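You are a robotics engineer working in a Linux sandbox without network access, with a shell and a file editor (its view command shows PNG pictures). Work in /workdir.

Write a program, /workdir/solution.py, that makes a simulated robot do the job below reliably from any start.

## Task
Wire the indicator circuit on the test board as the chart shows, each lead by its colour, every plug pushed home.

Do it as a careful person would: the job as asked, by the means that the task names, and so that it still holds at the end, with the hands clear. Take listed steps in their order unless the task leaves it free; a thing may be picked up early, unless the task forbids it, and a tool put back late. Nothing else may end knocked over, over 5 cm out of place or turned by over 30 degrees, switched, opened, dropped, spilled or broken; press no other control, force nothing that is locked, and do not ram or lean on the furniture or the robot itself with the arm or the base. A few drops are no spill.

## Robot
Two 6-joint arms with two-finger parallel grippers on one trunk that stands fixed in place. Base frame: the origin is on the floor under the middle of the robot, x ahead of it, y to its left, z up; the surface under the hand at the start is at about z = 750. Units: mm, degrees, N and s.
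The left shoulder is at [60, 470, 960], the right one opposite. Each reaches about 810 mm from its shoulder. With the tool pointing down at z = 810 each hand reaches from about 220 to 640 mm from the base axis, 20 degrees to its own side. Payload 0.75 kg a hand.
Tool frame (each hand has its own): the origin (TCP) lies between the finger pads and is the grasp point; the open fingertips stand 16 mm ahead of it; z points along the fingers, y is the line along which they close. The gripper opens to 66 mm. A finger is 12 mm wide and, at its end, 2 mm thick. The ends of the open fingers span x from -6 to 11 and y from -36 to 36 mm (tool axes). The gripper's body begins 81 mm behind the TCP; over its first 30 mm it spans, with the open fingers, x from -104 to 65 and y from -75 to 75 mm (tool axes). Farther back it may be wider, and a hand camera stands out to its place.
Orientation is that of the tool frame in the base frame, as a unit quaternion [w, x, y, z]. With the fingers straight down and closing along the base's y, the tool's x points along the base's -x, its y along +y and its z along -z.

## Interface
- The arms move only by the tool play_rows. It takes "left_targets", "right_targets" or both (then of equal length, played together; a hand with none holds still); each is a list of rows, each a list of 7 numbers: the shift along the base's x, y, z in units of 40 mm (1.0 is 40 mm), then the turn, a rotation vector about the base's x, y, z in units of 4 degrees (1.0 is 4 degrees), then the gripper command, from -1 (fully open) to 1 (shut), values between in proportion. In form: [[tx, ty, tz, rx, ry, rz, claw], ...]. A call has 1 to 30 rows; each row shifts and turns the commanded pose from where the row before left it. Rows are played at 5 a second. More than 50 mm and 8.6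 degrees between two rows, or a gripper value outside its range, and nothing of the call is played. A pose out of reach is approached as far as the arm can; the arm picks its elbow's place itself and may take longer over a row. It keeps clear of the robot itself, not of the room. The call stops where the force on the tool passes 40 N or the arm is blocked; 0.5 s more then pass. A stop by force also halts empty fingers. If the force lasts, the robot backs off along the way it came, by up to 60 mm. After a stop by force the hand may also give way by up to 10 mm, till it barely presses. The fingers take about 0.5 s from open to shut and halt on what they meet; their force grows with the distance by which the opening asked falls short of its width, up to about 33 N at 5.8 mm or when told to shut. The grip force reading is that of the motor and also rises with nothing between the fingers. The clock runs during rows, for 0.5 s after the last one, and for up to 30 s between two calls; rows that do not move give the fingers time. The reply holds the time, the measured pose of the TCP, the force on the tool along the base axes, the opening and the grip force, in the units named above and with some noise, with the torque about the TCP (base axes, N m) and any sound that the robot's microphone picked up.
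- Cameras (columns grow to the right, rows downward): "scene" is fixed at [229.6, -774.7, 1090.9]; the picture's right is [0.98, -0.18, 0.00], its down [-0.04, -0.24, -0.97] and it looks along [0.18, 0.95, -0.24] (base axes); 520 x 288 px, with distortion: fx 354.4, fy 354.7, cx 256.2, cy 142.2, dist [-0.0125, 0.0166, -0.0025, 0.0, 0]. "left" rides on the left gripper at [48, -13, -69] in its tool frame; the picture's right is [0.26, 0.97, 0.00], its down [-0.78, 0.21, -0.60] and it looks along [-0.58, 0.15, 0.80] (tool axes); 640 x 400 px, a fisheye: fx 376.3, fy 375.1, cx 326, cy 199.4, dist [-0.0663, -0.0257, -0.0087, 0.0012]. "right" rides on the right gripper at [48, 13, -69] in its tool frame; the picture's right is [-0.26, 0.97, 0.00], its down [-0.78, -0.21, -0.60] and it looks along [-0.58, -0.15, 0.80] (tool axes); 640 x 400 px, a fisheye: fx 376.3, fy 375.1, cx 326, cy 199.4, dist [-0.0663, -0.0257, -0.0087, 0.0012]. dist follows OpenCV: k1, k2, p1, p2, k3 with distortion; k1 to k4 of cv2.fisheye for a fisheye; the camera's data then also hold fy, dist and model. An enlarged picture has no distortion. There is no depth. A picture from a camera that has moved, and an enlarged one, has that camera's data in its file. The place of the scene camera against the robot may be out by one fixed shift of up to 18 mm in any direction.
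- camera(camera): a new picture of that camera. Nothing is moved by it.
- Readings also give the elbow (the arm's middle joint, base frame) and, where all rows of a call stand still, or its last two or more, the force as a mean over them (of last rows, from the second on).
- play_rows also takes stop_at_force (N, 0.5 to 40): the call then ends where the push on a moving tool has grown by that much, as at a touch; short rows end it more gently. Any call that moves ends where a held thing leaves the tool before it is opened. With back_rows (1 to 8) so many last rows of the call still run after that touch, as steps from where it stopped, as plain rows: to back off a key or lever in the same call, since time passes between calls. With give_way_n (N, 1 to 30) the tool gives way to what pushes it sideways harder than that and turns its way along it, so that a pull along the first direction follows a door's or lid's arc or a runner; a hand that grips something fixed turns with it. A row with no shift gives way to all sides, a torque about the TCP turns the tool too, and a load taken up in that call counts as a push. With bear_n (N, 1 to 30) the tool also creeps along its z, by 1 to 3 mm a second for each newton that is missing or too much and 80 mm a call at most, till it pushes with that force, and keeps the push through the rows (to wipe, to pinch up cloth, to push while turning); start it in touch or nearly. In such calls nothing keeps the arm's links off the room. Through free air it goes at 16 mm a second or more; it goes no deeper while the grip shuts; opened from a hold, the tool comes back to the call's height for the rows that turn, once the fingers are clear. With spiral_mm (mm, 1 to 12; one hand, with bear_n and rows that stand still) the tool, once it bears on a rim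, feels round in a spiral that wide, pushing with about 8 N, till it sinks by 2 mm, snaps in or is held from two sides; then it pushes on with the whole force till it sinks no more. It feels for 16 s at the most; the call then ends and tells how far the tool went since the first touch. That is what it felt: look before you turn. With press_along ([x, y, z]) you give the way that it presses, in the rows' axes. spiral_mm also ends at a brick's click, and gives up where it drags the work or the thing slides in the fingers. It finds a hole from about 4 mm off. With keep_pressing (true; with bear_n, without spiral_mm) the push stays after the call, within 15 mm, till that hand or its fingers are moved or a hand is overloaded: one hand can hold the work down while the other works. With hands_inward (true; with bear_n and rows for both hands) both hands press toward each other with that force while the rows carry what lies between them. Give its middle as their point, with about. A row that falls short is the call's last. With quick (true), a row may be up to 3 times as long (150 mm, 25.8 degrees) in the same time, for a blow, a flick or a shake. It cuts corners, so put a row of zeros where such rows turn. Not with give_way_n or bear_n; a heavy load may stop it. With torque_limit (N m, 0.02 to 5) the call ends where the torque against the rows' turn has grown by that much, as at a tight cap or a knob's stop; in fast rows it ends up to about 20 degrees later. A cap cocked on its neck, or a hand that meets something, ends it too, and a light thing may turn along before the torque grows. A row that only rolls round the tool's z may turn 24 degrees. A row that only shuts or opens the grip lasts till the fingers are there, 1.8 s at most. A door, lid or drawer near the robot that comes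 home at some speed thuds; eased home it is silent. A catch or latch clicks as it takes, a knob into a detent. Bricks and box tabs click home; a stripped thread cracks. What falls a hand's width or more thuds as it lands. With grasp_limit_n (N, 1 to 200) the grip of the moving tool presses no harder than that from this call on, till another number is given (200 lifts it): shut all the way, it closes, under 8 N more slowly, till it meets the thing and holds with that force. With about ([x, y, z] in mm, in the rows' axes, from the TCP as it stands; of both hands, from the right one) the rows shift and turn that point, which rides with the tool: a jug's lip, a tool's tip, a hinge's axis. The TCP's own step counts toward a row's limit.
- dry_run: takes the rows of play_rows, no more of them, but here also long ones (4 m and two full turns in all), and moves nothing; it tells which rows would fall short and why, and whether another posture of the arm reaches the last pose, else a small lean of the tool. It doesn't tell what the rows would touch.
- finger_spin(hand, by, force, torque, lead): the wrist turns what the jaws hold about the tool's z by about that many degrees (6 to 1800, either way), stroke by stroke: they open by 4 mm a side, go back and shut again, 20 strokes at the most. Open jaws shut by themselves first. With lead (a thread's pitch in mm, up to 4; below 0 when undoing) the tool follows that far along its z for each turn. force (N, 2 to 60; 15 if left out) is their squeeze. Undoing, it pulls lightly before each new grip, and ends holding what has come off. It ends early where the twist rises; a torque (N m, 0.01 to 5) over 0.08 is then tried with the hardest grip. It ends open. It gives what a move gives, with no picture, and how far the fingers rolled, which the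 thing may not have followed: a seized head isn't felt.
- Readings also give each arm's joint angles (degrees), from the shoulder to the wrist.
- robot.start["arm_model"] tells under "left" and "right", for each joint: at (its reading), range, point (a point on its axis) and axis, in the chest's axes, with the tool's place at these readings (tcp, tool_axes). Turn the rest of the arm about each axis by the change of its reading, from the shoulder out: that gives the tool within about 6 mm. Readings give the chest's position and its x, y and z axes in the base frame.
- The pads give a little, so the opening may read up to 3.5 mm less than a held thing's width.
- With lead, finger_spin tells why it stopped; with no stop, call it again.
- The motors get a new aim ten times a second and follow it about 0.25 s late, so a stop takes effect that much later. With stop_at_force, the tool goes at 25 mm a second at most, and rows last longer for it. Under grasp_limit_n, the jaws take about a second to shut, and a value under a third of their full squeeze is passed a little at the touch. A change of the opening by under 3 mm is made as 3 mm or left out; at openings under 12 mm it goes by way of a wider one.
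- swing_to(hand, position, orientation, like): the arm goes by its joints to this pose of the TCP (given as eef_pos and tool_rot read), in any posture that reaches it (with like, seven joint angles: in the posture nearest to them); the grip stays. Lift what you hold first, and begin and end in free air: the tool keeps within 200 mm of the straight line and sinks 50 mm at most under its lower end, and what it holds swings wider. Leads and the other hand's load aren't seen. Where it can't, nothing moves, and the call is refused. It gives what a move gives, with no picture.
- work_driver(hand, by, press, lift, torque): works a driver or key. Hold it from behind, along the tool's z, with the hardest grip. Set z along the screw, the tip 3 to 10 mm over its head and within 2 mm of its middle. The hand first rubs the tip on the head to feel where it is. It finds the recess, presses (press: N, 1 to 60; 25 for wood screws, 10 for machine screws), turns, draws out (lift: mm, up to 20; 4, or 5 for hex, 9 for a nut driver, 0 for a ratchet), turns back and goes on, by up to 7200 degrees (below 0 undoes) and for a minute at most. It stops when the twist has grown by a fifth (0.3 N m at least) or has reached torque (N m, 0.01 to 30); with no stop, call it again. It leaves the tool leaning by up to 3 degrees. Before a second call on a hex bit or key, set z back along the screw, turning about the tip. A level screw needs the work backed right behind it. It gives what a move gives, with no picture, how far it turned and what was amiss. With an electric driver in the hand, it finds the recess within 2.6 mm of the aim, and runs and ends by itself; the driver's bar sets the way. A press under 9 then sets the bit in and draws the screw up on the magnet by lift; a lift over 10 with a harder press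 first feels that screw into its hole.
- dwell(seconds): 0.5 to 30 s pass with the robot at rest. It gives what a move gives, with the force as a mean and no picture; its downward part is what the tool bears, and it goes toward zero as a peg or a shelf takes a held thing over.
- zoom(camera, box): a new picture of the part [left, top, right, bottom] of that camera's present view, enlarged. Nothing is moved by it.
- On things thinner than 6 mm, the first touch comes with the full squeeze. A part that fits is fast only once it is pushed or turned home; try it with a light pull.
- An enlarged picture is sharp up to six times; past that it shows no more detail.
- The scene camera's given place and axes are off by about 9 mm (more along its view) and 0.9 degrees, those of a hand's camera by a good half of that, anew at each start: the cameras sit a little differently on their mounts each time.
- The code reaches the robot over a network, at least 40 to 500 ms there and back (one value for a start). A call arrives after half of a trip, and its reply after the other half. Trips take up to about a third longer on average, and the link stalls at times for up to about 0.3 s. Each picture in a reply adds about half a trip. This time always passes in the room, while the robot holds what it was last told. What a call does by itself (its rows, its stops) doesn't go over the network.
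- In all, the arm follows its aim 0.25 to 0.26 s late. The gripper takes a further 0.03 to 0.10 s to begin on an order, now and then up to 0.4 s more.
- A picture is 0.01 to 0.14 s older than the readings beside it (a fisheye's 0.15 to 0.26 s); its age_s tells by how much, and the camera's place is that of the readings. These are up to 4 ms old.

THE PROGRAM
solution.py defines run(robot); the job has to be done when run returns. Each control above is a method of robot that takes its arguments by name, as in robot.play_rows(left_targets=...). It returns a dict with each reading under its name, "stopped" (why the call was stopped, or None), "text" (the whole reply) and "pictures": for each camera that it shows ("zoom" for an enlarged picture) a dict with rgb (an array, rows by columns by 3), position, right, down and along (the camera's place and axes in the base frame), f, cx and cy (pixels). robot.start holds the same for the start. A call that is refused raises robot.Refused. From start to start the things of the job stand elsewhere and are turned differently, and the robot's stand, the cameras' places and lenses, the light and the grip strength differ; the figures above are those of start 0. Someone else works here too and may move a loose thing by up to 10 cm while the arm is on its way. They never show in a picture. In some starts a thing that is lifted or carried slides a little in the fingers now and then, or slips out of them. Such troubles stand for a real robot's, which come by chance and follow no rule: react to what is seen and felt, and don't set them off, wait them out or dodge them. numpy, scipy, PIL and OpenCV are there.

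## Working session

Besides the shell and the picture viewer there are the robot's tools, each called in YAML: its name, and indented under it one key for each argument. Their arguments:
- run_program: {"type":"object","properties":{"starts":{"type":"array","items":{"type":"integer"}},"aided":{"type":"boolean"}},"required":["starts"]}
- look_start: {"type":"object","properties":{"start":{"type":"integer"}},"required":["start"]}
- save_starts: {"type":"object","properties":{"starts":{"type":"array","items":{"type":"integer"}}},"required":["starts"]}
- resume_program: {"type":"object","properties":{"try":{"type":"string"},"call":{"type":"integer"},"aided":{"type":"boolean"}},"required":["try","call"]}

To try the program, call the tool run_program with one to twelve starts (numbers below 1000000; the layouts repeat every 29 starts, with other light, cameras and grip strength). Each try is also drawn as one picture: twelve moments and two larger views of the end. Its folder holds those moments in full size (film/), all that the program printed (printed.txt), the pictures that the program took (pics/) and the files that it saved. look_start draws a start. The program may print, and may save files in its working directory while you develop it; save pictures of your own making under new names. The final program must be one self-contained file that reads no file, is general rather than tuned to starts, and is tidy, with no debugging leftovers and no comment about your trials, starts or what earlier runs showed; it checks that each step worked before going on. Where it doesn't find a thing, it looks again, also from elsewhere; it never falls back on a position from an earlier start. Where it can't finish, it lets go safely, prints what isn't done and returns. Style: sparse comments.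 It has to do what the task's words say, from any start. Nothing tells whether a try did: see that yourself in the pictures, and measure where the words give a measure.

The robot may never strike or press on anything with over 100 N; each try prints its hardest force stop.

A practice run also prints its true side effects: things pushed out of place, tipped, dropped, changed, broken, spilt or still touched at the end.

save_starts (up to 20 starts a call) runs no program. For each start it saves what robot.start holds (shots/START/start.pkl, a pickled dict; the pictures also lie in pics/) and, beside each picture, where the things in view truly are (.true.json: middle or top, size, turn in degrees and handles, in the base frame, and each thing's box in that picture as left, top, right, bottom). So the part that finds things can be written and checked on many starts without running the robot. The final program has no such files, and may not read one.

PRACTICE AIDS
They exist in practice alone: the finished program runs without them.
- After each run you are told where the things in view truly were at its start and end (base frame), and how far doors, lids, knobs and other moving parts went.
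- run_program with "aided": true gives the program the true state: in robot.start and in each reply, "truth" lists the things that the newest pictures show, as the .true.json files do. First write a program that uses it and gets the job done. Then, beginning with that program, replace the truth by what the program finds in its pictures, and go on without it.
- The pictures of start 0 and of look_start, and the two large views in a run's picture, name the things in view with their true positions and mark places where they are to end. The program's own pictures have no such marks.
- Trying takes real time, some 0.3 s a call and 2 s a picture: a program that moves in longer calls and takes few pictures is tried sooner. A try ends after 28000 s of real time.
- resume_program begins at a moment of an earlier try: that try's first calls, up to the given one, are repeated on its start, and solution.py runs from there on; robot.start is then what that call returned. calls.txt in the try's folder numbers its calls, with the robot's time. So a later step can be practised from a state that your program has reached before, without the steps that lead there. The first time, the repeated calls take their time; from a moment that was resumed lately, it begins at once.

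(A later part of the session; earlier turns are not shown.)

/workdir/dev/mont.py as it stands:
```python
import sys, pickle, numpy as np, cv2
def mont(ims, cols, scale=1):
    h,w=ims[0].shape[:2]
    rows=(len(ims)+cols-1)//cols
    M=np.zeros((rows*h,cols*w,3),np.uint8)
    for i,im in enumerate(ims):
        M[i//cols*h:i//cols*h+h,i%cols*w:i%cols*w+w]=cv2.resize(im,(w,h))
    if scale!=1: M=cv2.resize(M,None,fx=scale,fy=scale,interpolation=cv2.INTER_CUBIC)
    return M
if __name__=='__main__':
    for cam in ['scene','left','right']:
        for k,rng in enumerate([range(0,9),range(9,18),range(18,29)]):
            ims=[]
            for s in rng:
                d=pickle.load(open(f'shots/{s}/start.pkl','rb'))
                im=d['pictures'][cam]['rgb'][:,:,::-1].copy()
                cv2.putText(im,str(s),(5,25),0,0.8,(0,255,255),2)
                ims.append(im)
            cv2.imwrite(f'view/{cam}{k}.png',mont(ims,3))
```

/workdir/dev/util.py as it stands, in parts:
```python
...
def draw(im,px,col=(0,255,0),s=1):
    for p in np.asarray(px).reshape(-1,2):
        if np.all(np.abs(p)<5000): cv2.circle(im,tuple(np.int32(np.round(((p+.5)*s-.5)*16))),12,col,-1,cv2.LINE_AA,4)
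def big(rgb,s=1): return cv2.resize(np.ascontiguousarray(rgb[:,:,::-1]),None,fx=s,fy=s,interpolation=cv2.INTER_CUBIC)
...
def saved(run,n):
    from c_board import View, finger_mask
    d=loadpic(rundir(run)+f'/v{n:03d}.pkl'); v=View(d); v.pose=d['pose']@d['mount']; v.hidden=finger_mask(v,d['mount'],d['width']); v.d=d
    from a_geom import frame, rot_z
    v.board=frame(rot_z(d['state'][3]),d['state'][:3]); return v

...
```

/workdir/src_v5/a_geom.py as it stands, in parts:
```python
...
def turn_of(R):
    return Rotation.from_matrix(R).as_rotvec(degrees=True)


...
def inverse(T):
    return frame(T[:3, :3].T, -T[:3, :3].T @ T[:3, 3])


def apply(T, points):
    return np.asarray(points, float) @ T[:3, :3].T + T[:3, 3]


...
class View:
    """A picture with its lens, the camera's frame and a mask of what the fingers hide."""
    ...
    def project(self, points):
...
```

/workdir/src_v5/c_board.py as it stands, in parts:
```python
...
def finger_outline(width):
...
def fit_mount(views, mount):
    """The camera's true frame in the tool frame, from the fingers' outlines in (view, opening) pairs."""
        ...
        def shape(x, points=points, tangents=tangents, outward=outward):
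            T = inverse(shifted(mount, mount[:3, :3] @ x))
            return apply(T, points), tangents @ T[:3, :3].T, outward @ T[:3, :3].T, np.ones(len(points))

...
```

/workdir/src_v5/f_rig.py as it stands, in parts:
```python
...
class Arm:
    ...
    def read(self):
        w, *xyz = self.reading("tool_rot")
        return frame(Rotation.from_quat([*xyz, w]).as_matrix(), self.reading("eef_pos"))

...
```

```bash
cd /workdir; cat dev/v.py; cat dev/util.py; cat dev/dbg.py; sed -n 120,200p runs/042_start18/log.txt | cut -c1-220
```

```text
# v.py RUN n1 n2 ... : montage of saved views (gamma lifted)
from util import *
run=rundir(sys.argv[1]); ims=[]
args=sys.argv[2:]; cols=3
if args[0].startswith('c'): cols=int(args[0][1:]); args=args[1:]
for n in args:
    d=loadpic(f'{run}/v{int(n):03d}.pkl'); im=big(np.uint8((d['rgb']/255.)**.7*255))
    if im.shape[0]>400: im=cv2.resize(im,None,fx=400/im.shape[0],fy=400/im.shape[0],interpolation=cv2.INTER_AREA)
    cv2.putText(im,n,(4,18),0,.6,(0,255,255),2); ims.append(im)
cv2.imwrite('/workdir/view/a.png',mont(ims,cols))
import sys, json, glob, pickle, os
sys.path.insert(0,'/workdir/src'); sys.path.insert(0,'/workdir/dev')
import numpy as np, cv2
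np.set_printoptions(precision=2, suppress=True, linewidth=170)
from mont import mont
def loadpic(path):
    if path.endswith('.pkl'):
        d=pickle.load(open(path,'rb'))
        if d['rgb'].ndim<3: d['rgb']=cv2.imdecode(d['rgb'],1)
        return d
    d=json.load(open(path[:-4]+'.json')); d['rgb']=cv2.imread(path)[:,:,::-1].copy(); return d
def draw(im,px,col=(0,255,0),s=1):
    for p in np.asarray(px).reshape(-1,2):
        if np.all(np.abs(p)<5000): cv2.circle(im,tuple(np.int32(np.round(((p+.5)*s-.5)*16))),12,col,-1,cv2.LINE_AA,4)
def big(rgb,s=1): return cv2.resize(np.ascontiguousarray(rgb[:,:,::-1]),None,fx=s,fy=s,interpolation=cv2.INTER_CUBIC)
def tool_of(st,h):
    from a_geom import frame, Rotation
    q=st[h+'_tool_rot']; return frame(Rotation.from_quat([*q[1:],q[0]]).as_matrix(),st[h+'_eef_pos'])
def true_plugs(things):
    if isinstance(things,dict): things=things['things']
    return [(t['name'].split()[0],np.array(t['centre'],float),t['tilt']) for t in things if 'plug' in t['name']]
def saved(run,n):
    from c_board import View, finger_mask
    d=loadpic(rundir(run)+f'/v{n:03d}.pkl'); v=View(d); v.pose=d['pose']@d['mount']; v.hidden=finger_mask(v,d['mount'],d['width']); v.d=d
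    from a_geom import frame, rot_z
    v.board=frame(rot_z(d['state'][3]),d['state'][:3]); return v

def rundir(run):
    if '/' in run: a,b=run.split('/'); return f'/workdir/runs/{int(a):03d}_start{b}'
    return sorted(glob.glob(f'/workdir/runs/{int(run):03d}*'))[0]
import pickle, time
np.set_printoptions(precision=2, suppress=True, linewidth=200)
DBG = dict(n=0, truth=None)
_locate = Arm.locate
def _pic(self, box=None):
    robot = self.rig.robot
    r = robot.camera(camera=self.name) if box is None else robot.zoom(camera=self.name, box=[int(v) for v in box])
    p = r["pictures"][self.name if box is None else "zoom"]
    v = View(p); DBG['n'] += 1; v.n = DBG['n']; DBG['truth'] = r.get('truth')
    d = dict(p); d['rgb'] = cv2.imencode('.png', np.asarray(p['rgb']), [cv2.IMWRITE_PNG_COMPRESSION, 1])[1]; d.update(truth=r.get('truth'), arm=self.name, mount=self.mount, pose=self.pose(), width=self.width(), state=self.rig.state.copy(),
                          seated=dict(self.rig.seated), load=None if self.load is None else (self.load.centre, self.load.axis), read=self.read())
    pickle.dump(d, open('v%03d.pkl' % v.n, 'wb'))
    return v
Arm.picture = _pic
def tp(colour, near=None):
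    th = DBG['truth']
    if th is None: return None
    th = th['things'] if isinstance(th, dict) else th
    P = [(np.array(t['centre']), t['tilt']) for t in th if t['name'] == colour + ' plug']
    return P if near is None or not P else min(P, key=lambda p: np.linalg.norm(p[0] - near))
LENS = {}; CAP = 1150
class Counted:
    def __init__(s, r, n=0): s.r, s.n, s.start, s.Refused, s.rig, s.ctx = r, n, r.start, r.Refused, None, {}
    def __getattr__(s, name):
        f = getattr(s.r, name)
        def call(**k):
            if s.n == CAP: s.n += 1; log('!! cap'); raise s.Refused('cap')
            out = f(**k); s.n += 1
            if s.rig is not None and name == 'play_rows':
                g = s.rig
                s.ctx[s.n] = dict(state=g.state.copy(), doubt=g.doubt.astype(np.float32), seated=dict(g.seated), n=DBG['n'],
                    arms=[dict(lens=LENS[a.name], name=a.name, side=a.side, errors=a.errors, mount=a.mount, command=a.command, grip=a.grip, drift=a.drift.copy(), push=a.push, trim=a.trim,
                               load=None if a.load is None else (a.load.centre, a.load.axis)) for a in g.arms])
            return out
        return call
    def save(s): pickle.dump(s.ctx, open('ctx.pkl', 'wb'))
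def begin(robot):
    if 'CTX' not in globals():
        robot = Counted(robot); robot.rig = Rig(robot)
        for k in ('left', 'right'): LENS[k] = {a: b for a, b in robot.start['pictures'][k].items() if a != 'rgb'}
        return robot.rig
    import base64
    n, c = pickle.loads(base64.b64decode(CTX)); robot = Counted(robot, n)
    g = robot.rig = Rig.__new__(Rig); g.robot, g.reply, g.crossings, g.state, g.doubt, g.seated, g.arms = robot, robot.start, set(), c['state'], c['doubt'].astype(float), c['seated'], []
    DBG['n'] = c['n']; g.covered = dict.fromkeys(COLOURS, np.zeros(CELLS.shape[:2], bool))
    for d in c['arms']:
        a = Arm.__new__(Arm); a.resting_sag, a.jolted = np.zeros(6), False; a.__dict__.update(d); a.rig = g; LENS[a.name] = d['lens']; a.lens = View(dict(d['lens'], rgb=np.zeros((400, 640, 3), np.uint8))); a.load = d['load'] and Plug(*d['load']); g.arms.append(a)
    return g
LOG = []; SEEN = [None]; CAL = []
def log(*a, end='\n'):
    LOG.append(' '.join(map(str, a)) + end)
def sound(rig):
    return [l for l in rig.reply['text'].split('\n') if 'sound' in l.lower() or 'click' in l.lower()] or ''
def report(arm, colour, load):
    s = SEEN[0]; p = load.moved(arm.pose()); o = arm.rig.socket(DBG['i']); t = tp(colour, p.centre)
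    if t and s: CAL.append((colour, arm.name, DBG['i'], DBG['n'], p.centre - o, p.axis, t[0], t[1], load.centre, load.axis, load is arm.load))
    log(DBG['n'], f'c{arm.rig.robot.n}', 'tip', (p.at(TIP) - o).round(1), 'mid', (p.centre - o)[:2].round(1), 'load', load.centre.round(1), round(angle_between(load.axis, UP), 1), round(load.quality, 2),
        s and f'{s.matched:.0f}/{s.expected:.0f}', t and (t[0].astype(int).tolist(), t[1]))
def finish(rig):
    rig.robot.save(); open('log.txt', 'w').write(''.join(LOG)); pickle.dump(CAL, open('cal.pkl', 'wb'))
    print('seated', len(rig.seated), 'troubles', sum(l[:2] == '!!' for l in LOG), 'relays', sum(l[:6] == '== put' for l in LOG), 'lifts', sum(l[:7] == '== lift' for l in LOG), 'rakes', sum(l[:7] == '== rake' for l in LOG), 'regrips', sum(l[:9] == '== regrip' for l in LOG), 'calls', rig.robot.n)
== red [ 394. -149.  748.] -118 4 right 1.7 285
seen 68 [ 390.27 -151.93  749.9 ] [-0.46 -0.89 -0.05] 0.95 (array([ 397., -149.,  756.]), 90)
close 69 [ 389.95 -150.69  752.8 ] [-0.47 -0.88 -0.04] 0.86
close 70 [ 389.87 -150.82  753.42] [-0.48 -0.88  0.02] 0.77
close 71 [ 389.99 -150.57  752.98] [-0.48 -0.88  0.02] 0.8
grasp Grasp(cost=1.5917159763313609, lean=34, skew=10)
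!! lost command [ 0.1  3.6 -0.1 -0.7  0.5 -0. ] [ 51.  63.  49. -14.  96. -19.] 301
touch [15.8 15.7 15.9 15.9] [12.6, 14.6, 5.7]
down [ 0.43  1.62 11.93]
load? 72 11.2 [-0.1  2.  33.5] 0.39
held 73 11.2 [-0.4  0.5 31.4] 0.47 307
75 c311 tip [-52.2   0.5  21.3] mid [-53.3  -0.2] load [-1.7  1.5 21.4] 58.4 0.8 428/514 ([469, -113, 839], 5)
   free [ -2.1 -11.2  31.9] 0.87 kept 0.89
77 c314 tip [-1.2  1.9 12.7] mid [-1.4  1.5] load [-1.8  1.5 21.4] 58.3 0.89 258/333 ([521, -111, 830], 2)
   dab [ 0.6 -0.1  4.3] [ 0.3  0.5 -1.5] [ 0.1  0.7 -3.8] [ 0.3  0.7 -7.1]
   press [0. 0.] 14 gap 0.5 [-0.4  0.6] [ 0.6  1.  -0.4] [3.4, 0.8, 11.5] 
   press [0. 0.] 14 gap 0.1 [-0.4  0.8] [ 0.8  0.8 -0.6] [2.9, 3.3, 18.9] 
   read gap 0.1
79 c322 tip [ -0.2   0.4 -13.8] mid [ 0.1 -0.1] load [-1.7  1.6 21.4] 58.3 0.77 238/348 ([523, -112, 804], 2)
stands 81 red [-0.   0.3  0.3] 0.84 (array([ 523., -112.,  804.]), 1)
== green [ 297. -269.  746.] -90 3 right 1.2 327
seen 82 [ 296.46 -276.16  752.66] [ 0.   -1.   -0.02] 0.92 (array([ 307., -275.,  756.]), 90)
close 83 [ 295.94 -275.25  752.81] [ 0.01 -1.   -0.03] 0.96
close 84 [ 295.75 -275.13  753.52] [ 0.01 -1.   -0.02] 0.96
close 85 [ 296.02 -274.93  752.95] [ 0. -1.  0.] 0.94
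grasp Grasp(cost=0.0, lean=38, skew=0)
!! lost command [ 1.   4.4 -0.1 -0.  -2.1  2. ] [ 56.  37. 107. -25.  67. -20.] 345
touch [14.8 14.8 14.7 15.2] [6.0, 8.2, 0.8]
down [-0.37 -0.07 11.22]
load? 86 10.9 [-0.7 -7.4 30.5] 0.22
load? 87 10.9 [-0.7 -7.3 30.5] 0.22
!! green a green plug is not properly in the fingers 350
== put down green right [ 296. -259.  756.] -90 1.1 352
touch [16.8 16.4 16.4 16.3] [-0.5, 1.6, 11.7]
   parked right False [-0.2  1.1  0.1 -0.3 -0.1 -0.1]
   parked left False [ 0.3  1.   0.6 -0.5 -1.2  0. ]
plugs green [([300.0, 87.0, 756.0], 93, 1.0), ([299.0, -256.0, 749.0], -94, 1.0)] ['y<g']
== green [300.  87. 756.] 93 1 left 1.2 371
   parked right False [ 0.3  0.7  0.3 -0.2 -0.3 -0.7]
seen 90 [299.29  85.9  757.53] [-0.05  1.   -0.07] 1.0 (array([300.,  88., 756.]), 90)
close 91 [299.59  85.94 758.37] [-0.05  1.   -0.08] 1.0
close 92 [299.65  85.28 758.18] [-0.05  1.   -0.08] 1.0
close 93 [299.55  85.19 758.62] [-0.05  1.   -0.  ] 1.0
grasp Grasp(cost=0.0, lean=38, skew=0)
touch [11.2  9.8  9.5  9.3  8.7] [7.5, -12.4, 7.2]
down [ 0.79 -0.39  4.65]
held 94 10.6 [-3.8 -5.6 43. ] 0.95 391
== regrip green [323. 101. 756.] 63 0.0 393
touch [19.1 16.4 14.8 13.2 11.4  9.7  9.4  9.1  8.3  8.2] [-1.7, 2.8, 8.6]
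   lean 44 [-0.  -0.4 -0. ]
touch [8.9 8.5 8.4 8.5] [-4.1, 9.7, 9.1]
held 96 10.9 [-4.1 -3.2 48.9] 0.78 412
== regrip green [362.  80. 756.] 48 0.2 414
touch [17.2 16.7 14.4 11.9 10.6 10.1 10.1  9.9] [-0.9, 2.2, 8.1]
   lean 32 [ 0.1 -0.1 -0.2]
touch [8.6 8.3 8.1 8.1] [-0.9, -1.0, 8.9]
held 98 10.9 [-2.9 -3.3 31.9] 0.83 431
100 c435 tip [-75.    6.5  13.4] mid [-74.4   6.3] load [ 3.2  0.2 14.8] 58.6 0.8 382/469 ([448, 69, 831], 0)
   free [-2.8 -2.6 31.8] 0.83 kept 0.83
102 c438 tip [-2.1  1.3 12.1] mid [-1.9  1.5] load [ 3.2  0.2 14.8] 58.7 0.83 163/210 ([521, 66, 829], 2)
   dab [0.1 0.7 2. ] [-0.5  0.1 -1.6] [-0.7  0.1 -3.5] [-0.9  0.  -7.1]
   press [0. 0.] 14 gap 0.6 [-0.5 -0.1] [-0.1  1.   0.6] [-2.6, 1.8, 17.5] 
   press [0. 0.] 14 gap 0.6 [-0.4 -0.2] [-0.2  0.5  0.6] [0.9, -3.3, 19.7] 
   read gap 0.6
104 c449 tip [ -1.2   0.1 -13.5] mid [-1.   0.5] load [ 3.2  0.  14.8] 58.7 0.74 198/286 ([523, 64, 804], 2)
stands 106 green [-0.1  0.2  0.1] 0.88 (array([523.,  64., 804.]), 1)
   parked left False [ 0.   0.9  0.7 -0.2 -1.1 -0.4]
plugs green [([344.0, -164.0, 752.0], -131, 1.0)] ['y<g']
== green [ 344. -164.  752.] -131 3 right 0.1 458
seen 108 [ 341.55 -163.09  751.15] [-0.66 -0.75  0.07] 0.75 (array([ 349., -163.,  756.]), 90)
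close 109 [ 345.06 -163.14  753.35] [-0.66 -0.75  0.02] 0.81
close 110 [ 344.99 -163.29  753.16] [-0.66 -0.75  0.02] 0.84
close 111 [ 345.95 -163.47  754.37] [-0.64 -0.77  0.01] 0.75
grasp Grasp(cost=0.0, lean=38, skew=0)
!! lost command [-0.1  4.7 -2.3 -1.2 -0.4 -0.4] [49. 59. 60. -2. 96. -1.] 475
touch [13.9 14.  13.9 14.4] [12.1, 13.7, 5.7]
down [-0.56  1.15 10.43]
load? 112 10.9 [-2.8  0.1 38.5] 0.11
load? 113 10.9 [-2.7  0.2 39. ] 0.11
!! green a green plug is not properly in the fingers 480
== put down green right [ 318. -139.  756.] -136 2.1 482
```

```bash
cd /workdir; python3 dev/v.py 042_start18 c3 86 112 130 146 163 181 && echo ok
```

```text
Traceback (most recent call last):
  File "/workdir/dev/v.py", line 3, in <module>
    run=rundir(sys.argv[1]); ims=[]
  File "/workdir/dev/util.py", line 30, in rundir
    return sorted(glob.glob(f'/workdir/runs/{int(run):03d}*'))[0]
                                             ~~~^^^^^
ValueError: invalid literal for int() with base 10: '042_start18'
```

```bash
cd /workdir; python3 dev/v.py 42/18 c3 85 86 112 130 146 163 && echo ok; sed -n 1,119p runs/042_start18/log.txt | grep -E 'touch|down|held|==|lost' | cut -c1-200
```

```text
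ok
== blue [356. 179. 752.] 101 2 left 1.7 36
touch [11.8 10.1  6.8  5.4  5.3  5.4  5.3] [-1.1, -1.7, 14.9]
down [-0.97  1.77  1.33]
held 19 10.9 [-0.5 -3.6 41.3] 0.97 57
== blue [ 424. -172.  751.] -82 7 right 0.2 119
touch [13.3 13.3 13.2 13.2] [-1.9, 0.1, 23.2]
down [1.01 0.33 9.1 ]
held 35 10.9 [ -3.  -10.5  40.9] 0.84 140
== regrip blue [ 415. -202.  756.] -82 0.1 142
touch [16.9 13.8 11.8 11.5 10.7  7.2  6.7  6.7  6.5] [-5.8, -2.7, 12.3]
touch [13.2 13.1 13.  13. ] [1.0, 2.6, 8.7]
held 37 10.9 [ -3.3 -10.8  41.5] 0.84 160
== regrip blue [ 357. -121.  756.] -67 0.0 162
touch [17.1 13.9 11.7  8.6  8.2  7.   6.3  6.3  6.3] [-4.4, -6.2, 8.8]
touch [13.2 13.1 13.1 13.1] [-0.6, 2.5, 9.1]
held 39 10.9 [ -3.  -10.9  39.6] 0.86 180
== red [ 375. -246.  744.] -92 4 right 3.2 205
touch [13.9 14.1 14.  14. ] [-6.1, -12.6, 34.9]
down [ 1.13 -0.66 10.02]
== red [422. 104. 749.] 75 0 left 3.4 235
touch [9.4 8.4 6.5 6.4 6.3 6.5] [-6.0, 2.2, 11.2]
down [-0.4  -0.06  2.47]
held 58 10.9 [-1.6 -2.5 35.7] 0.95 255
```

View /workdir/view/a.png

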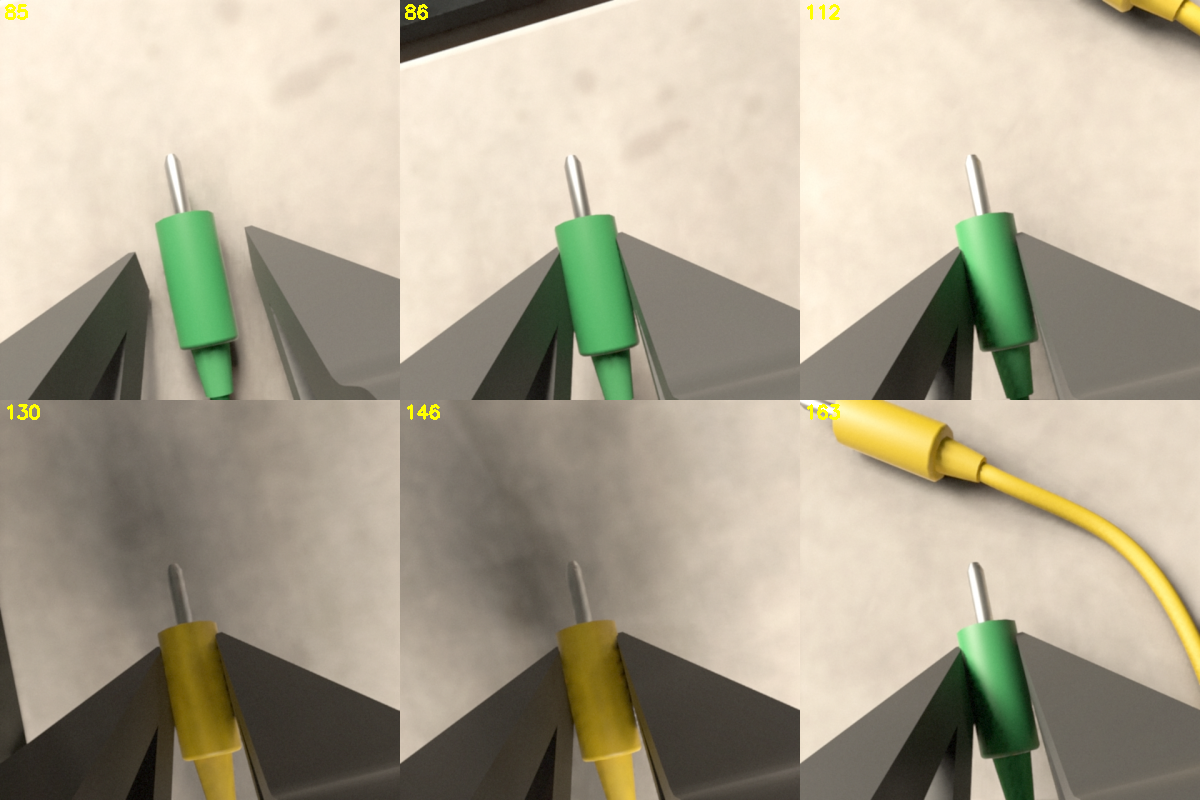

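```bash
cd /workdir; cat src/c_board.py | sed -n 1,70p; cat src/b_fit.py
```

```text
from b_fit import *

# ---------------------------------------------------------------- the fingers in the hand camera

# Outline of the +y finger near its end in the tool frame, y counted from its pad.
FINGER_EDGE = np.array([[14.4, 15.9, -14], [8.6, 1.8, 16], [8.6, -0.2, 16], [-1.4, -0.2, 16], [-12.1, 3.0, -14]])
FINGER_ROOT = np.array([[26, 1, -37], [24, 22, -38], [25, 1, -56], [22, 27, -56], [-24, 6, -44], [-24, 25, -50]])


def finger_outline(width):
    points, tangents, outward = [], [], []
    for side in (1, -1):
        corners = (FINGER_EDGE + [0, width / 2, 0]) * [1, side, 1]
        for i, count, out in ((0, 16, (1, side, 0)), (2, 6, (0, -side, 0)), (3, 16, (0, -side, 0))):
            edge = corners[i + 1] - corners[i]
            points.append(corners[i] + (np.arange(count)[:, None] + 0.5) / count * edge)
            tangents.append(np.tile(unit(edge), (count, 1)))
            outward.append(np.tile(out, (count, 1)))
    return [np.concatenate(part).astype(float) for part in (points, tangents, outward)]


def finger_mask(view, mount, width, margin=4):
    """Where the fingers hide the scene; mount is the camera's frame in the tool frame."""
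    mask = np.zeros(view.rgb.shape[:2], np.uint8)
    corners = np.concatenate([FINGER_EDGE, FINGER_ROOT]) + [0, width / 2, 0]
    share = np.linspace(0, 1, 5)[:, None, None, None]
    body = (share * corners[:, None] + (1 - share) * corners[None]).reshape(-1, 3)
    for side in (1, -1):
        px = view.project(apply(inverse(mount), body * [1, side, 1]))
        cv2.fillConvexPoly(mask, cv2.convexHull(np.clip(px, -8000, 8000).astype(np.int32)), 1)
    size = 2 * int(margin * view.scale) + 1
    return cv2.dilate(mask, np.ones((size, size), np.uint8)).astype(np.float32)


def fit_mount(views, mount):
    """The camera's true frame in the tool frame, from the fingers' outlines in (view, opening) pairs."""
    traces = []
    for view, width in views:
        points, tangents, outward = finger_outline(width)

        def shape(x, points=points, tangents=tangents, outward=outward):
            T = inverse(shifted(mount, mount[:3, :3] @ x))
            return apply(T, points), tangents @ T[:3, :3].T, outward @ T[:3, :3].T, np.ones(len(points))

        dark = -np.log(blur(view.rgb.max(2), 0.8) + 25)
        traces.append(Trace(view, dark, shape, 0.25, scale=view.scale))
    grid = np.stack(np.meshgrid(np.arange(-11, 11.1), np.arange(-11, 11.1), np.arange(-18, 18.1, 2)), -1).reshape(-1, 3)
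    merit = np.zeros(len(grid))
    for trace in traces:
        points, tangents, outward, _ = (part[::2] for part in trace.shape(np.zeros(3)))
        normal = outline_in(trace.view, points, tangents, outward)[1] * 4 * trace.scale
        px = trace.view.project(points - grid[:, None])
        merit += np.clip(sample(trace.image, px - normal) - sample(trace.image, px + normal), -0.5, 0.5).mean(1)
    x, _ = fit(traces, grid[merit.argmax()], [8, 8, 12], [5, 3, 2, 1.5])
    return shifted(mount, mount[:3, :3] @ x), min(trace.share() for trace in traces)


# ---------------------------------------------------------------- the test board

# Board frame: origin amid the row of sockets on the white tops, x toward the chart, y to the left.
TOP_WIDTH, TOP_DEPTH, TOP_PLATE, PITCH, PAIR, RING = 94.6, 56.6, 1.2, 112.0, 48.0, 6.6
SOCKET_HEIGHT = 793.0
MODULES = np.array([1.5, 0.5, -0.5, -1.5]) * PITCH
SOCKETS = np.array([[0.0, y + side * PAIR / 2, 0.0] for y in MODULES for side in (1, -1)])


def board_outline():
    points, outward, ring = [], [], []
    for y in MODULES:
        for normal, half, other, count in (((1, 0, 0), TOP_DEPTH, TOP_WIDTH, 22), ((0, 1, 0), TOP_WIDTH, TOP_DEPTH, 14)):
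from a_geom import *


# ---------------------------------------------------------------- outline fitting

def outline_in(view, points, tangents, outward):
    """Pixels and outward picture normals of an outline given in the camera's frame."""
    px, ahead, out = view.project(np.stack([points, points + 0.05 * tangents, points + 0.05 * outward]))
    normal = unit((ahead - px)[:, ::-1] * [1, -1])
    normal *= np.where(np.sum(normal * (out - px), 1) < 0, -1.0, 1.0)[:, None]
    return px, normal


def find_edges(image, px, normal, reach, signed):
    """Offset along each normal of the likeliest edge (brighter inside where signed), and its strength."""
    step = 0.5 if reach < 10 else 1.0
    span = 2 if reach < 20 else 3
    count = int(np.ceil(reach / step)) + 1
    s = np.arange(-count - span, count + span + 1) * step
    grid = px[:, None] + s[None, :, None] * normal[:, None]
    side = normal[:, None, ::-1] * [1, -1]
    profile = (sample(image, grid - side) + sample(image, grid) + sample(image, grid + side)) / 3
    drop = profile[:, :-2 * span] - profile[:, 2 * span:]
    if drop.ndim == 3:
        drop = np.linalg.norm(drop, axis=2)
    elif not signed:
        drop = np.abs(drop)
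    s = s[span:-span]
    left, mid, right = drop[:, :-2], drop[:, 1:-1], drop[:, 2:]
    merit = np.where((mid >= left) & (mid > right), mid * np.exp(-0.7 * (s[1:-1] / reach) ** 2), 0.0)
    best = merit.argmax(1)
    rows = np.arange(len(px))
    a, b, c = left[rows, best], mid[rows, best], right[rows, best]
    offset = s[1:-1][best] + step * np.clip(0.5 * (a - c) / np.minimum(a - 2 * b + c, -1e-6), -0.5, 0.5)
    return offset, np.where(merit[rows, best] > 0, b, 0.0)


class Trace:
    """One outline to be matched in one picture; shape(x) gives points, tangents, outward directions, weights."""

    def __init__(self, view, image, shape, contrast, signed=True, scale=1.0, hidden=None):
        self.view, self.image, self.shape = view, image, shape
        self.contrast, self.signed, self.scale, self.hidden = contrast, signed, scale, hidden

    def measure(self, x, reach):
        points, tangents, outward, weight = self.shape(x)
        self.px, self.normal = outline_in(self.view, points, tangents, outward)
        self.seen = weight * (self.view.inside(self.px, 3) & (points[:, 2] > 5))
        if self.hidden is not None:
            self.seen = self.seen * (sample(self.hidden, self.px[None])[0] < 0.5)
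        self.offset, strength = find_edges(self.image, self.px, self.normal, max(reach * self.scale, 1.5), self.signed)
        self.weight = self.seen * np.clip(1.5 * strength / self.contrast - 0.5, 0, 1)

    def moved(self, x):
        return np.sum((self.view.project(self.shape(x)[0]) - self.px) * self.normal, 1)

    def step(self, x, gap):
        """Mean drop of the image across the outline."""
        points, tangents, outward, weight = self.shape(x)
        px, normal = outline_in(self.view, points, tangents, outward)
        inner, outer = sample(self.image, np.stack([px - gap * self.scale * normal, px + gap * self.scale * normal]))
        return float(np.mean(weight * self.view.inside(px) * np.clip((inner - outer) / self.contrast, -3, 3)))

    def matched(self, tolerance=1.2):
        return self.weight * (np.abs(self.offset) < tolerance * max(self.scale, 1.0))

    def share(self, tolerance=1.2):
        return float(self.matched(tolerance).sum() / max(self.seen.sum(), 1e-6))


def fit(traces, x, spread, reaches, prior=None):
    """Robust least squares of outlines on picture edges; x is held to the prior within spread."""
    x = np.array(x, float)
    prior = x.copy() if prior is None else np.asarray(prior, float)
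    stiffness = np.diag(1.0 / np.square(spread))
    information = stiffness
    for reach in reaches:
        for trace in traces:
            trace.measure(x, reach)
        J = np.concatenate([np.stack([t.moved(x + 0.02 * e) for e in np.eye(len(x))], 1) / (0.02 * t.scale)
                            for t in traces])
        offset = np.concatenate([t.offset / t.scale for t in traces])
        weight = np.concatenate([t.weight for t in traces])
        change = np.zeros(len(x))
        for tolerance in np.maximum(reach * np.array([0.6, 0.4, 0.25, 0.18, 0.18]), 0.3):
            w = weight / (1 + ((offset - J @ change) / tolerance) ** 2) ** 2 / (1.5 * tolerance) ** 2
            information = J.T @ (J * w[:, None]) + stiffness
            change = np.linalg.solve(information, J.T @ (w * offset) + stiffness @ (prior - x))
        x += change
    for trace in traces:
        trace.measure(x, 2.0)
    return x, information


def nudged(T, x, about=(0.0, 0.0, 0.0)):
    """Frame T shifted by x[:3] and turned by x[3:6] about one of its own points."""
    pivot = apply(T, about)
    R = turn(x[3:6])
    return frame(R @ T[:3, :3], R @ (T[:3, 3] - pivot) + pivot + x[:3])
```

```bash
cd /workdir/dev; cat > t_mount.py <<'E'
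from util import *
from a_geom import *
import glob
for run in sorted(glob.glob('/workdir/runs/042_*')):
    out=[]
    for arm in ('right','left'):
        for n in range(14,120):
            try: d=pickle.load(open(f'{run}/v{n:03d}.pkl','rb'))
            except: break
            if d['arm']==arm:
                nominal=np.array([48,13 if arm=='right' else -13,-69])
                from c_board import View
                d['rgb']=np.zeros((10,10,3),np.uint8)
                given=inverse(d['read'])@View(d).pose
                out.append((arm[0],(d['mount'][:3,3]-given[:3,3]).round(1),turn_of(d['mount'][:3,:3]@given[:3,:3].T).round(1)));break
    print(run[-8:],*out)
E
python3 t_mount.py
```

```text
_start11 ('r', array([-4.3, -4.7,  3.9]), array([-0.1,  0. ,  0.2])) ('l', array([ 9.4, -3. , -3.4]), array([ 0.1, -0. , -0.1]))
_start12 ('r', array([-9.3, -2.8, 11.3]), array([ 0.1, -0.1,  0.1])) ('l', array([-4.6,  2.8,  1.7]), array([ 0. , -0.1,  0.1]))
_start13 ('r', array([-5.8,  3.1,  4.3]), array([-0. , -0. ,  0.1])) ('l', array([3.6, 0.6, 0.7]), array([ 0.1, -0.2, -0.2]))
_start17 ('r', array([-3.2,  0.3, -5.1]), array([ 0. ,  0.1, -0. ])) ('l', array([ 8.5, -3. , -3.2]), array([ 0.1,  0. , -0. ]))
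_start18 ('r', array([1.1, 1.3, 7.8]), array([-0.1, -0.2,  0.2])) ('l', array([-1.3,  6.9, -8. ]), array([-0.2,  0. , -0. ]))
_start19 ('r', array([-2.4, -2.5,  6.6]), array([-0.1, -0.2,  0. ])) ('l', array([-1.7,  3.5,  0.8]), array([ 0. , -0.1, -0. ]))
_start20 ('r', array([ 1.5, -4.5, -2. ]), array([ 0.1,  0. , -0. ])) ('l', array([ 1. , -1. ,  7.6]), array([0., 0., 0.]))
_start21 ('r', array([ 6.6, -1.2, -2.5]), array([ 0. , -0. ,  0.1])) ('l', array([-4.1,  0.2,  7.5]), array([0. , 0.1, 0.1]))
_start26 ('r', array([ -0.5,  -0.9, -11.1]), array([ 0. ,  0.2, -0. ])) ('l', array([-5.9,  1.5,  1.8]), array([-0.,  0., -0.]))
2_start3 ('r', array([ 0.8, -0.2, -0.3]), array([0.1, 0. , 0.1])) ('l', array([-6.4, -0.9,  7.1]), array([ 0.1, -0.1,  0. ]))
2_start6 ('r', array([4.4, 1.1, 2. ]), array([-0.1, -0.2,  0. ])) ('l', array([ 9.7, -6.2, -0.7]), array([-0.1, -0. , -0. ]))
2_start9 ('r', array([ 3.9, -1.1, -8.6]), array([ 0.1, -0. ,  0.1])) ('l', array([ 1.5,  7.2, -6.9]), array([-0., -0.,  0.]))
```

```bash
cd /workdir/dev; cat > t_m2.py <<'E'
from util import *
from c_board import *
run='42/18'
ims=[]
for n in list(range(1,8)):
    v=saved(run,n); print(n,v.d['arm'],v.d['width'],v.d['mount'][:3,3])
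mount=saved(run,86).d['mount']
for n in (1,2,82,85,86,112):
    v=saved(run,n); d=v.d
    if d['arm']!='right': continue
    im=big(np.uint8((v.rgb/255.)**.7*255))
    pts=finger_outline(d['width'])[0]
    draw(im,v.project(apply(inverse(mount),pts)))
    ims.append(cv2.resize(im,None,fx=400/im.shape[0],fy=400/im.shape[0],interpolation=cv2.INTER_AREA))
cv2.imwrite('/workdir/view/a.png',mont(ims,3))
E
python3 t_m2.py
```

```text
1 right 65.9 [ 47.47  13.15 -69.12]
2 right 65.9 [ 47.47  13.15 -69.12]
3 left 65.9 [ 48.94 -13.23 -68.09]
4 left 65.9 [ 48.94 -13.23 -68.09]
5 right 65.9 [ 49.17  14.43 -61.21]
6 left 65.9 [ 47.42  -5.93 -75.82]
7 right 65.9 [ 49.17  14.43 -61.21]
```

View /workdir/view/a.png

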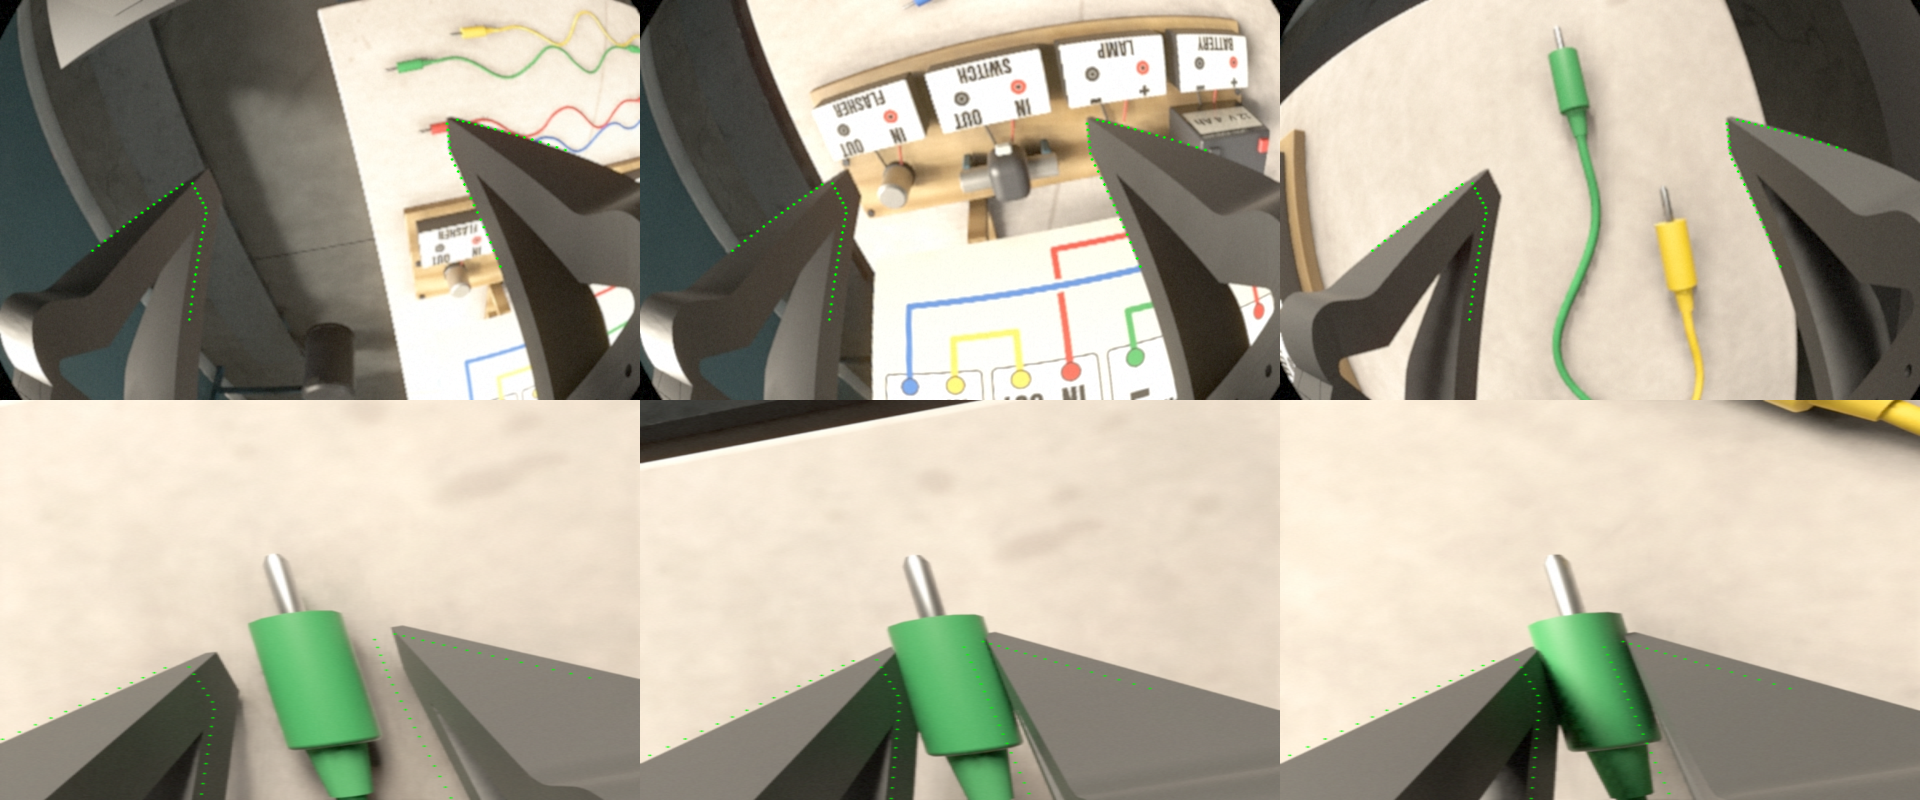

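```bash
cd /workdir/dev; cat > t_m3.py <<'E'
from util import *
from c_board import *
import glob,re
from multiprocessing import Pool
def job(run):
    s=run.split('start')[1]; out=[]
    log=open(run+'/log.txt').read()
    seen=[int(x) for x in re.findall(r'^seen (\d+)',log,re.M)]
    for arm in ('right','left'):
        vs=[]
        for n in seen:
            v=saved('42/'+s,n)
            if v.d['arm']==arm: vs.append((n,v))
            if len(vs)==3: break
        for n,v in vs:
            m,sh=fit_mount([(v,v.d['width'])],v.d['mount'])
            z=saved('42/'+s,n+1)
            m2,sh2=fit_mount([(v,v.d['width']),(z,z.d['width'])],v.d['mount'])
            out.append(f"{s} {arm[0]} {n} {(m[:3,3]-v.d['mount'][:3,3]).round(1)} {sh:.2f} | {z.d['width']} {(m2[:3,3]-v.d['mount'][:3,3]).round(1)} {sh2:.2f}")
    return '\n'.join(out)
with Pool(2) as p:
    for o in p.imap(job,sorted(glob.glob('/workdir/runs/042_*'))): print(o)
E
python3 t_m3.py
```

```text
11 r 14 [-0.  -0.   0.2] 0.86 | 38.9 [ 0.  -0.1  0.2] 0.86
11 r 65 [-0.   0.   0.2] 0.81 | 36.0 [ 0.1 -0.1  0.2] 0.79
11 r 123 [-0.   0.   0.2] 0.96 | 36.0 [ 0.  -0.   0.3] 0.95
11 l 28 [ 0.7  0.3 -1.1] 0.59 | 42.8 [-0.1 -0.1  0.3] 0.63
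11 l 51 [-0.  -0.   0.3] 0.79 | 36.0 [ 0.1 -0.2 -0.2] 0.80
11 l 80 [-0.   0.   0.2] 0.77 | 38.9 [ 0.1 -0.1 -0.2] 0.77
12 r 27 [-0.1 -0.  -0. ] 0.72 | 39.1 [ 0.1 -0.1 -0.1] 0.71
12 r 40 [-0.2  0.   0.1] 0.86 | 36.0 [ 0.  -0.   0.1] 0.83
12 r 67 [-0.1  0.   0.1] 0.78 | 36.0 [-0.  -0.   0.1] 0.75
12 l 13 [-0.  0. -0.] 0.89 | 39.1 [ 0.1 -0.1 -0.5] 0.83
12 l 54 [-0.  0.  0.] 0.99 | 39.1 [ 0.1 -0.1 -0.5] 0.92
12 l 81 [-0.1  0.1  0.1] 0.96 | 36.0 [ 0.1 -0.1 -0.4] 0.95
13 r 28 [ 0.1 -0.   1.3] 0.71 | 39.0 [ 0.3 -0.1  0.7] 0.73
13 r 41 [-0.1 -0.   0.2] 0.72 | 36.0 [ 0.3 -0.2  0.4] 0.53
13 r 68 [ 0.   0.1 -0. ] 0.62 | 36.0 [ 0.1 -0.2  0.3] 0.49
13 l 14 [ 0.   0.  -0.6] 0.77 | 39.0 [ 0.2 -0.2 -0.7] 0.79
13 l 55 [ 0. -0.  0.] 0.89 | 39.0 [ 0.2 -0.2 -0.5] 0.84
13 l 84 [ 0.  -0.  -0.1] 0.89 | 36.0 [ 0.2 -0.2 -0.6] 0.82
17 r 13 [-4.4  1.9 11.9] 0.57 | 36.1 [-5.5  0.2 16.7] 0.28
17 r 60 [-0.1 -0.1  0.4] 0.79 | 35.7 [-0.2 -0.3  0.6] 0.77
17 r 67 [-0.1 -0.1  0.3] 0.90 | 39.9 [ 0.  -0.1  0.1] 0.84
17 l 83 [-0.1  0.  -0.1] 0.94 | 39.1 [-0.1 -0.1 -0. ] 0.87
17 l 112 [-0.2  0.1  0.3] 0.95 | 35.7 [-0.2 -0.2  0.2] 0.80
18 r 31 [ 2.7 -1.3 -5.5] 0.67 | 35.8 [ 2.8 -1.6 -6.1] 0.50
18 r 48 [ 2.7 -1.3 -5.5] 0.61 | 35.8 [ 2.7 -1.5 -7.8] 0.25
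18 r 68 [ 2.7 -1.3 -5.5] 0.67 | 40.0 [ 3.1 -1.4 -8.6] 0.28
18 l 15 [-0.  -0.   0.1] 1.00 | 35.8 [-0.1 -0.1  0.3] 1.00
18 l 54 [ 0.  -0.1 -0. ] 1.00 | 39.0 [ 0.1 -0.2 -0.2] 1.00
18 l 90 [-0.  -0.1  0. ] 0.90 | 35.8 [-0.1 -0.1  0.3] 0.90
19 r 41 [-0.1 -0.1  0.1] 0.71 | 39.0 [-0.1 -0.1  0.1] 0.65
19 r 66 [-0.1 -0.   0.1] 0.84 | 36.0 [-0.1 -0.1  0.2] 0.80
19 r 123 [-0.1 -0.   0.1] 0.84 | 36.0 [-0.1 -0.1  0.2] 0.82
19 l 15 [ 0.1 -0.2 -0.5] 0.83 | 36.0 [ 0.1 -0.2 -0.3] 0.80
19 l 54 [ 0.  -0.   0.1] 0.67 | 66.0 [-4.2 -2.4 10.9] 0.00
19 l 88 [-4.1 -2.4 10.7] 0.56 | 35.7 [ 0.  -0.1  0.1] 0.65
20 r 13 [-0.2  0.   0.3] 1.00 | 35.9 [-0.  -0.1  0.1] 0.97
20 r 40 [-4.6  2.2 10.3] 0.59 | 35.9 [ 0.  -0.1 -0. ] 0.56
20 r 56 [ 1.4 -0.7 -3.2] 0.60 | 35.9 [-0.  -0.1  0. ] 0.80
20 l 27 [-0.   0.  -0.1] 1.00 | 35.9 [ 0.  -0.1 -0.1] 1.00
20 l 92 [ 0.   0.  -0.3] 0.93 | 38.9 [ 0.  -0.1 -0.2] 0.93
20 l 110 [-0.  -0.  -0.2] 0.99 | 35.9 [-0.  -0.1 -0.1] 0.99
21 r 27 [0.2 0.1 0.8] 0.68 | 42.9 [ 0.2 -0.1  0. ] 0.65
21 r 42 [-4.6  2.1 10.9] 0.52 | 35.9 [ 0.3 -0.1  0.2] 0.39
21 r 60 [-0.   0.1  0.4] 0.75 | 39.0 [0.  0.1 0.5] 0.78
21 l 13 [ 0.  -0.1 -0.3] 0.81 | 35.9 [-0.  -0.2 -0.1] 0.77
21 l 96 [ 0.1  0.  -0.3] 0.95 | 35.7 [ 0.  -0.1 -0.1] 0.92
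21 l 114 [-0.   0.  -0.2] 1.00 | 35.9 [-0.  -0.1 -0. ] 0.95
26 r 13 [-0.1 -0.   0.3] 0.99 | 36.0 [ 0.1 -0.1 -0.1] 0.98
26 r 29 [-0.   0.   0.2] 0.97 | 36.0 [ 0.1 -0.1  0.1] 0.97
26 r 46 [-0.1 -0.   0.4] 0.88 | 36.0 [-0.  -0.1  0.4] 0.88
26 l 60 [0.  0.  0.8] 0.84 | 36.0 [ 0.1 -0.1  0.4] 0.95
26 l 89 [-0.  -0.   0.1] 0.87 | 36.0 [ 0.1 -0.1  0.2] 0.93
26 l 105 [-0.   0.   0.1] 0.86 | 36.0 [ 0.1 -0.1  0.2] 0.92
3 r 28 [-0.1  0.1  0.3] 0.79 | 35.9 [-0.1 -0.   0.6] 0.90
3 r 66 [-0.1  0.   0.2] 0.79 | 39.0 [-0.1  0.   0.5] 0.87
3 r 110 [-0.2  0.   0.3] 0.80 | 35.9 [-0.1 -0.   0.6] 0.93
3 l 12 [-0.2 -0.  -0. ] 0.72 | 35.9 [-0.1 -0.1  0. ] 0.65
3 l 41 [-0.1  0.  -0.4] 0.82 | 40.0 [ 0.  -0.1 -0.5] 0.84
3 l 50 [-0.1  0.   0.3] 0.86 | 35.9 [-0.1 -0.1 -0. ] 0.95
6 r 15 [-0.1  0.   0.3] 0.96 | 36.0 [ 0.2 -0.1 -0.2] 0.84
6 r 46 [-5.   1.9 10.5] 0.61 | 35.6 [ 0.3 -0.1 -0.4] 0.52
6 r 62 [-0.1  0.   0.3] 0.86 | 36.0 [ 0.2 -0.1 -0.2] 0.73
6 l 31 [0.1 0.1 0.7] 0.78 | 36.0 [ 0.1 -0.   0.4] 0.84
6 l 95 [-0.1  0.1  0. ] 0.68 | 36.0 [ 0.1 -0.   0.3] 0.84
6 l 139 [0.1 0.1 0.6] 0.78 | 36.0 [ 0.1 -0.   0. ] 0.84
9 r 13 [-0.1 -0.   0.4] 1.00 | 36.0 [ 0.1 -0.1 -0.1] 0.96
9 r 29 [-0.1  0.   0.4] 0.93 | 39.0 [ 0.1 -0.1 -0. ] 0.91
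9 r 42 [-0.2  0.   0.4] 0.95 | 36.0 [ 0.1 -0.1 -0.1] 0.95
9 l 60 [-0.  -0.   0.2] 0.92 | 36.0 [ 0.  -0.1 -0.2] 0.95
9 l 87 [-0.   0.   0.3] 0.87 | 36.0 [ 0.1 -0.1 -0.2] 0.88
```

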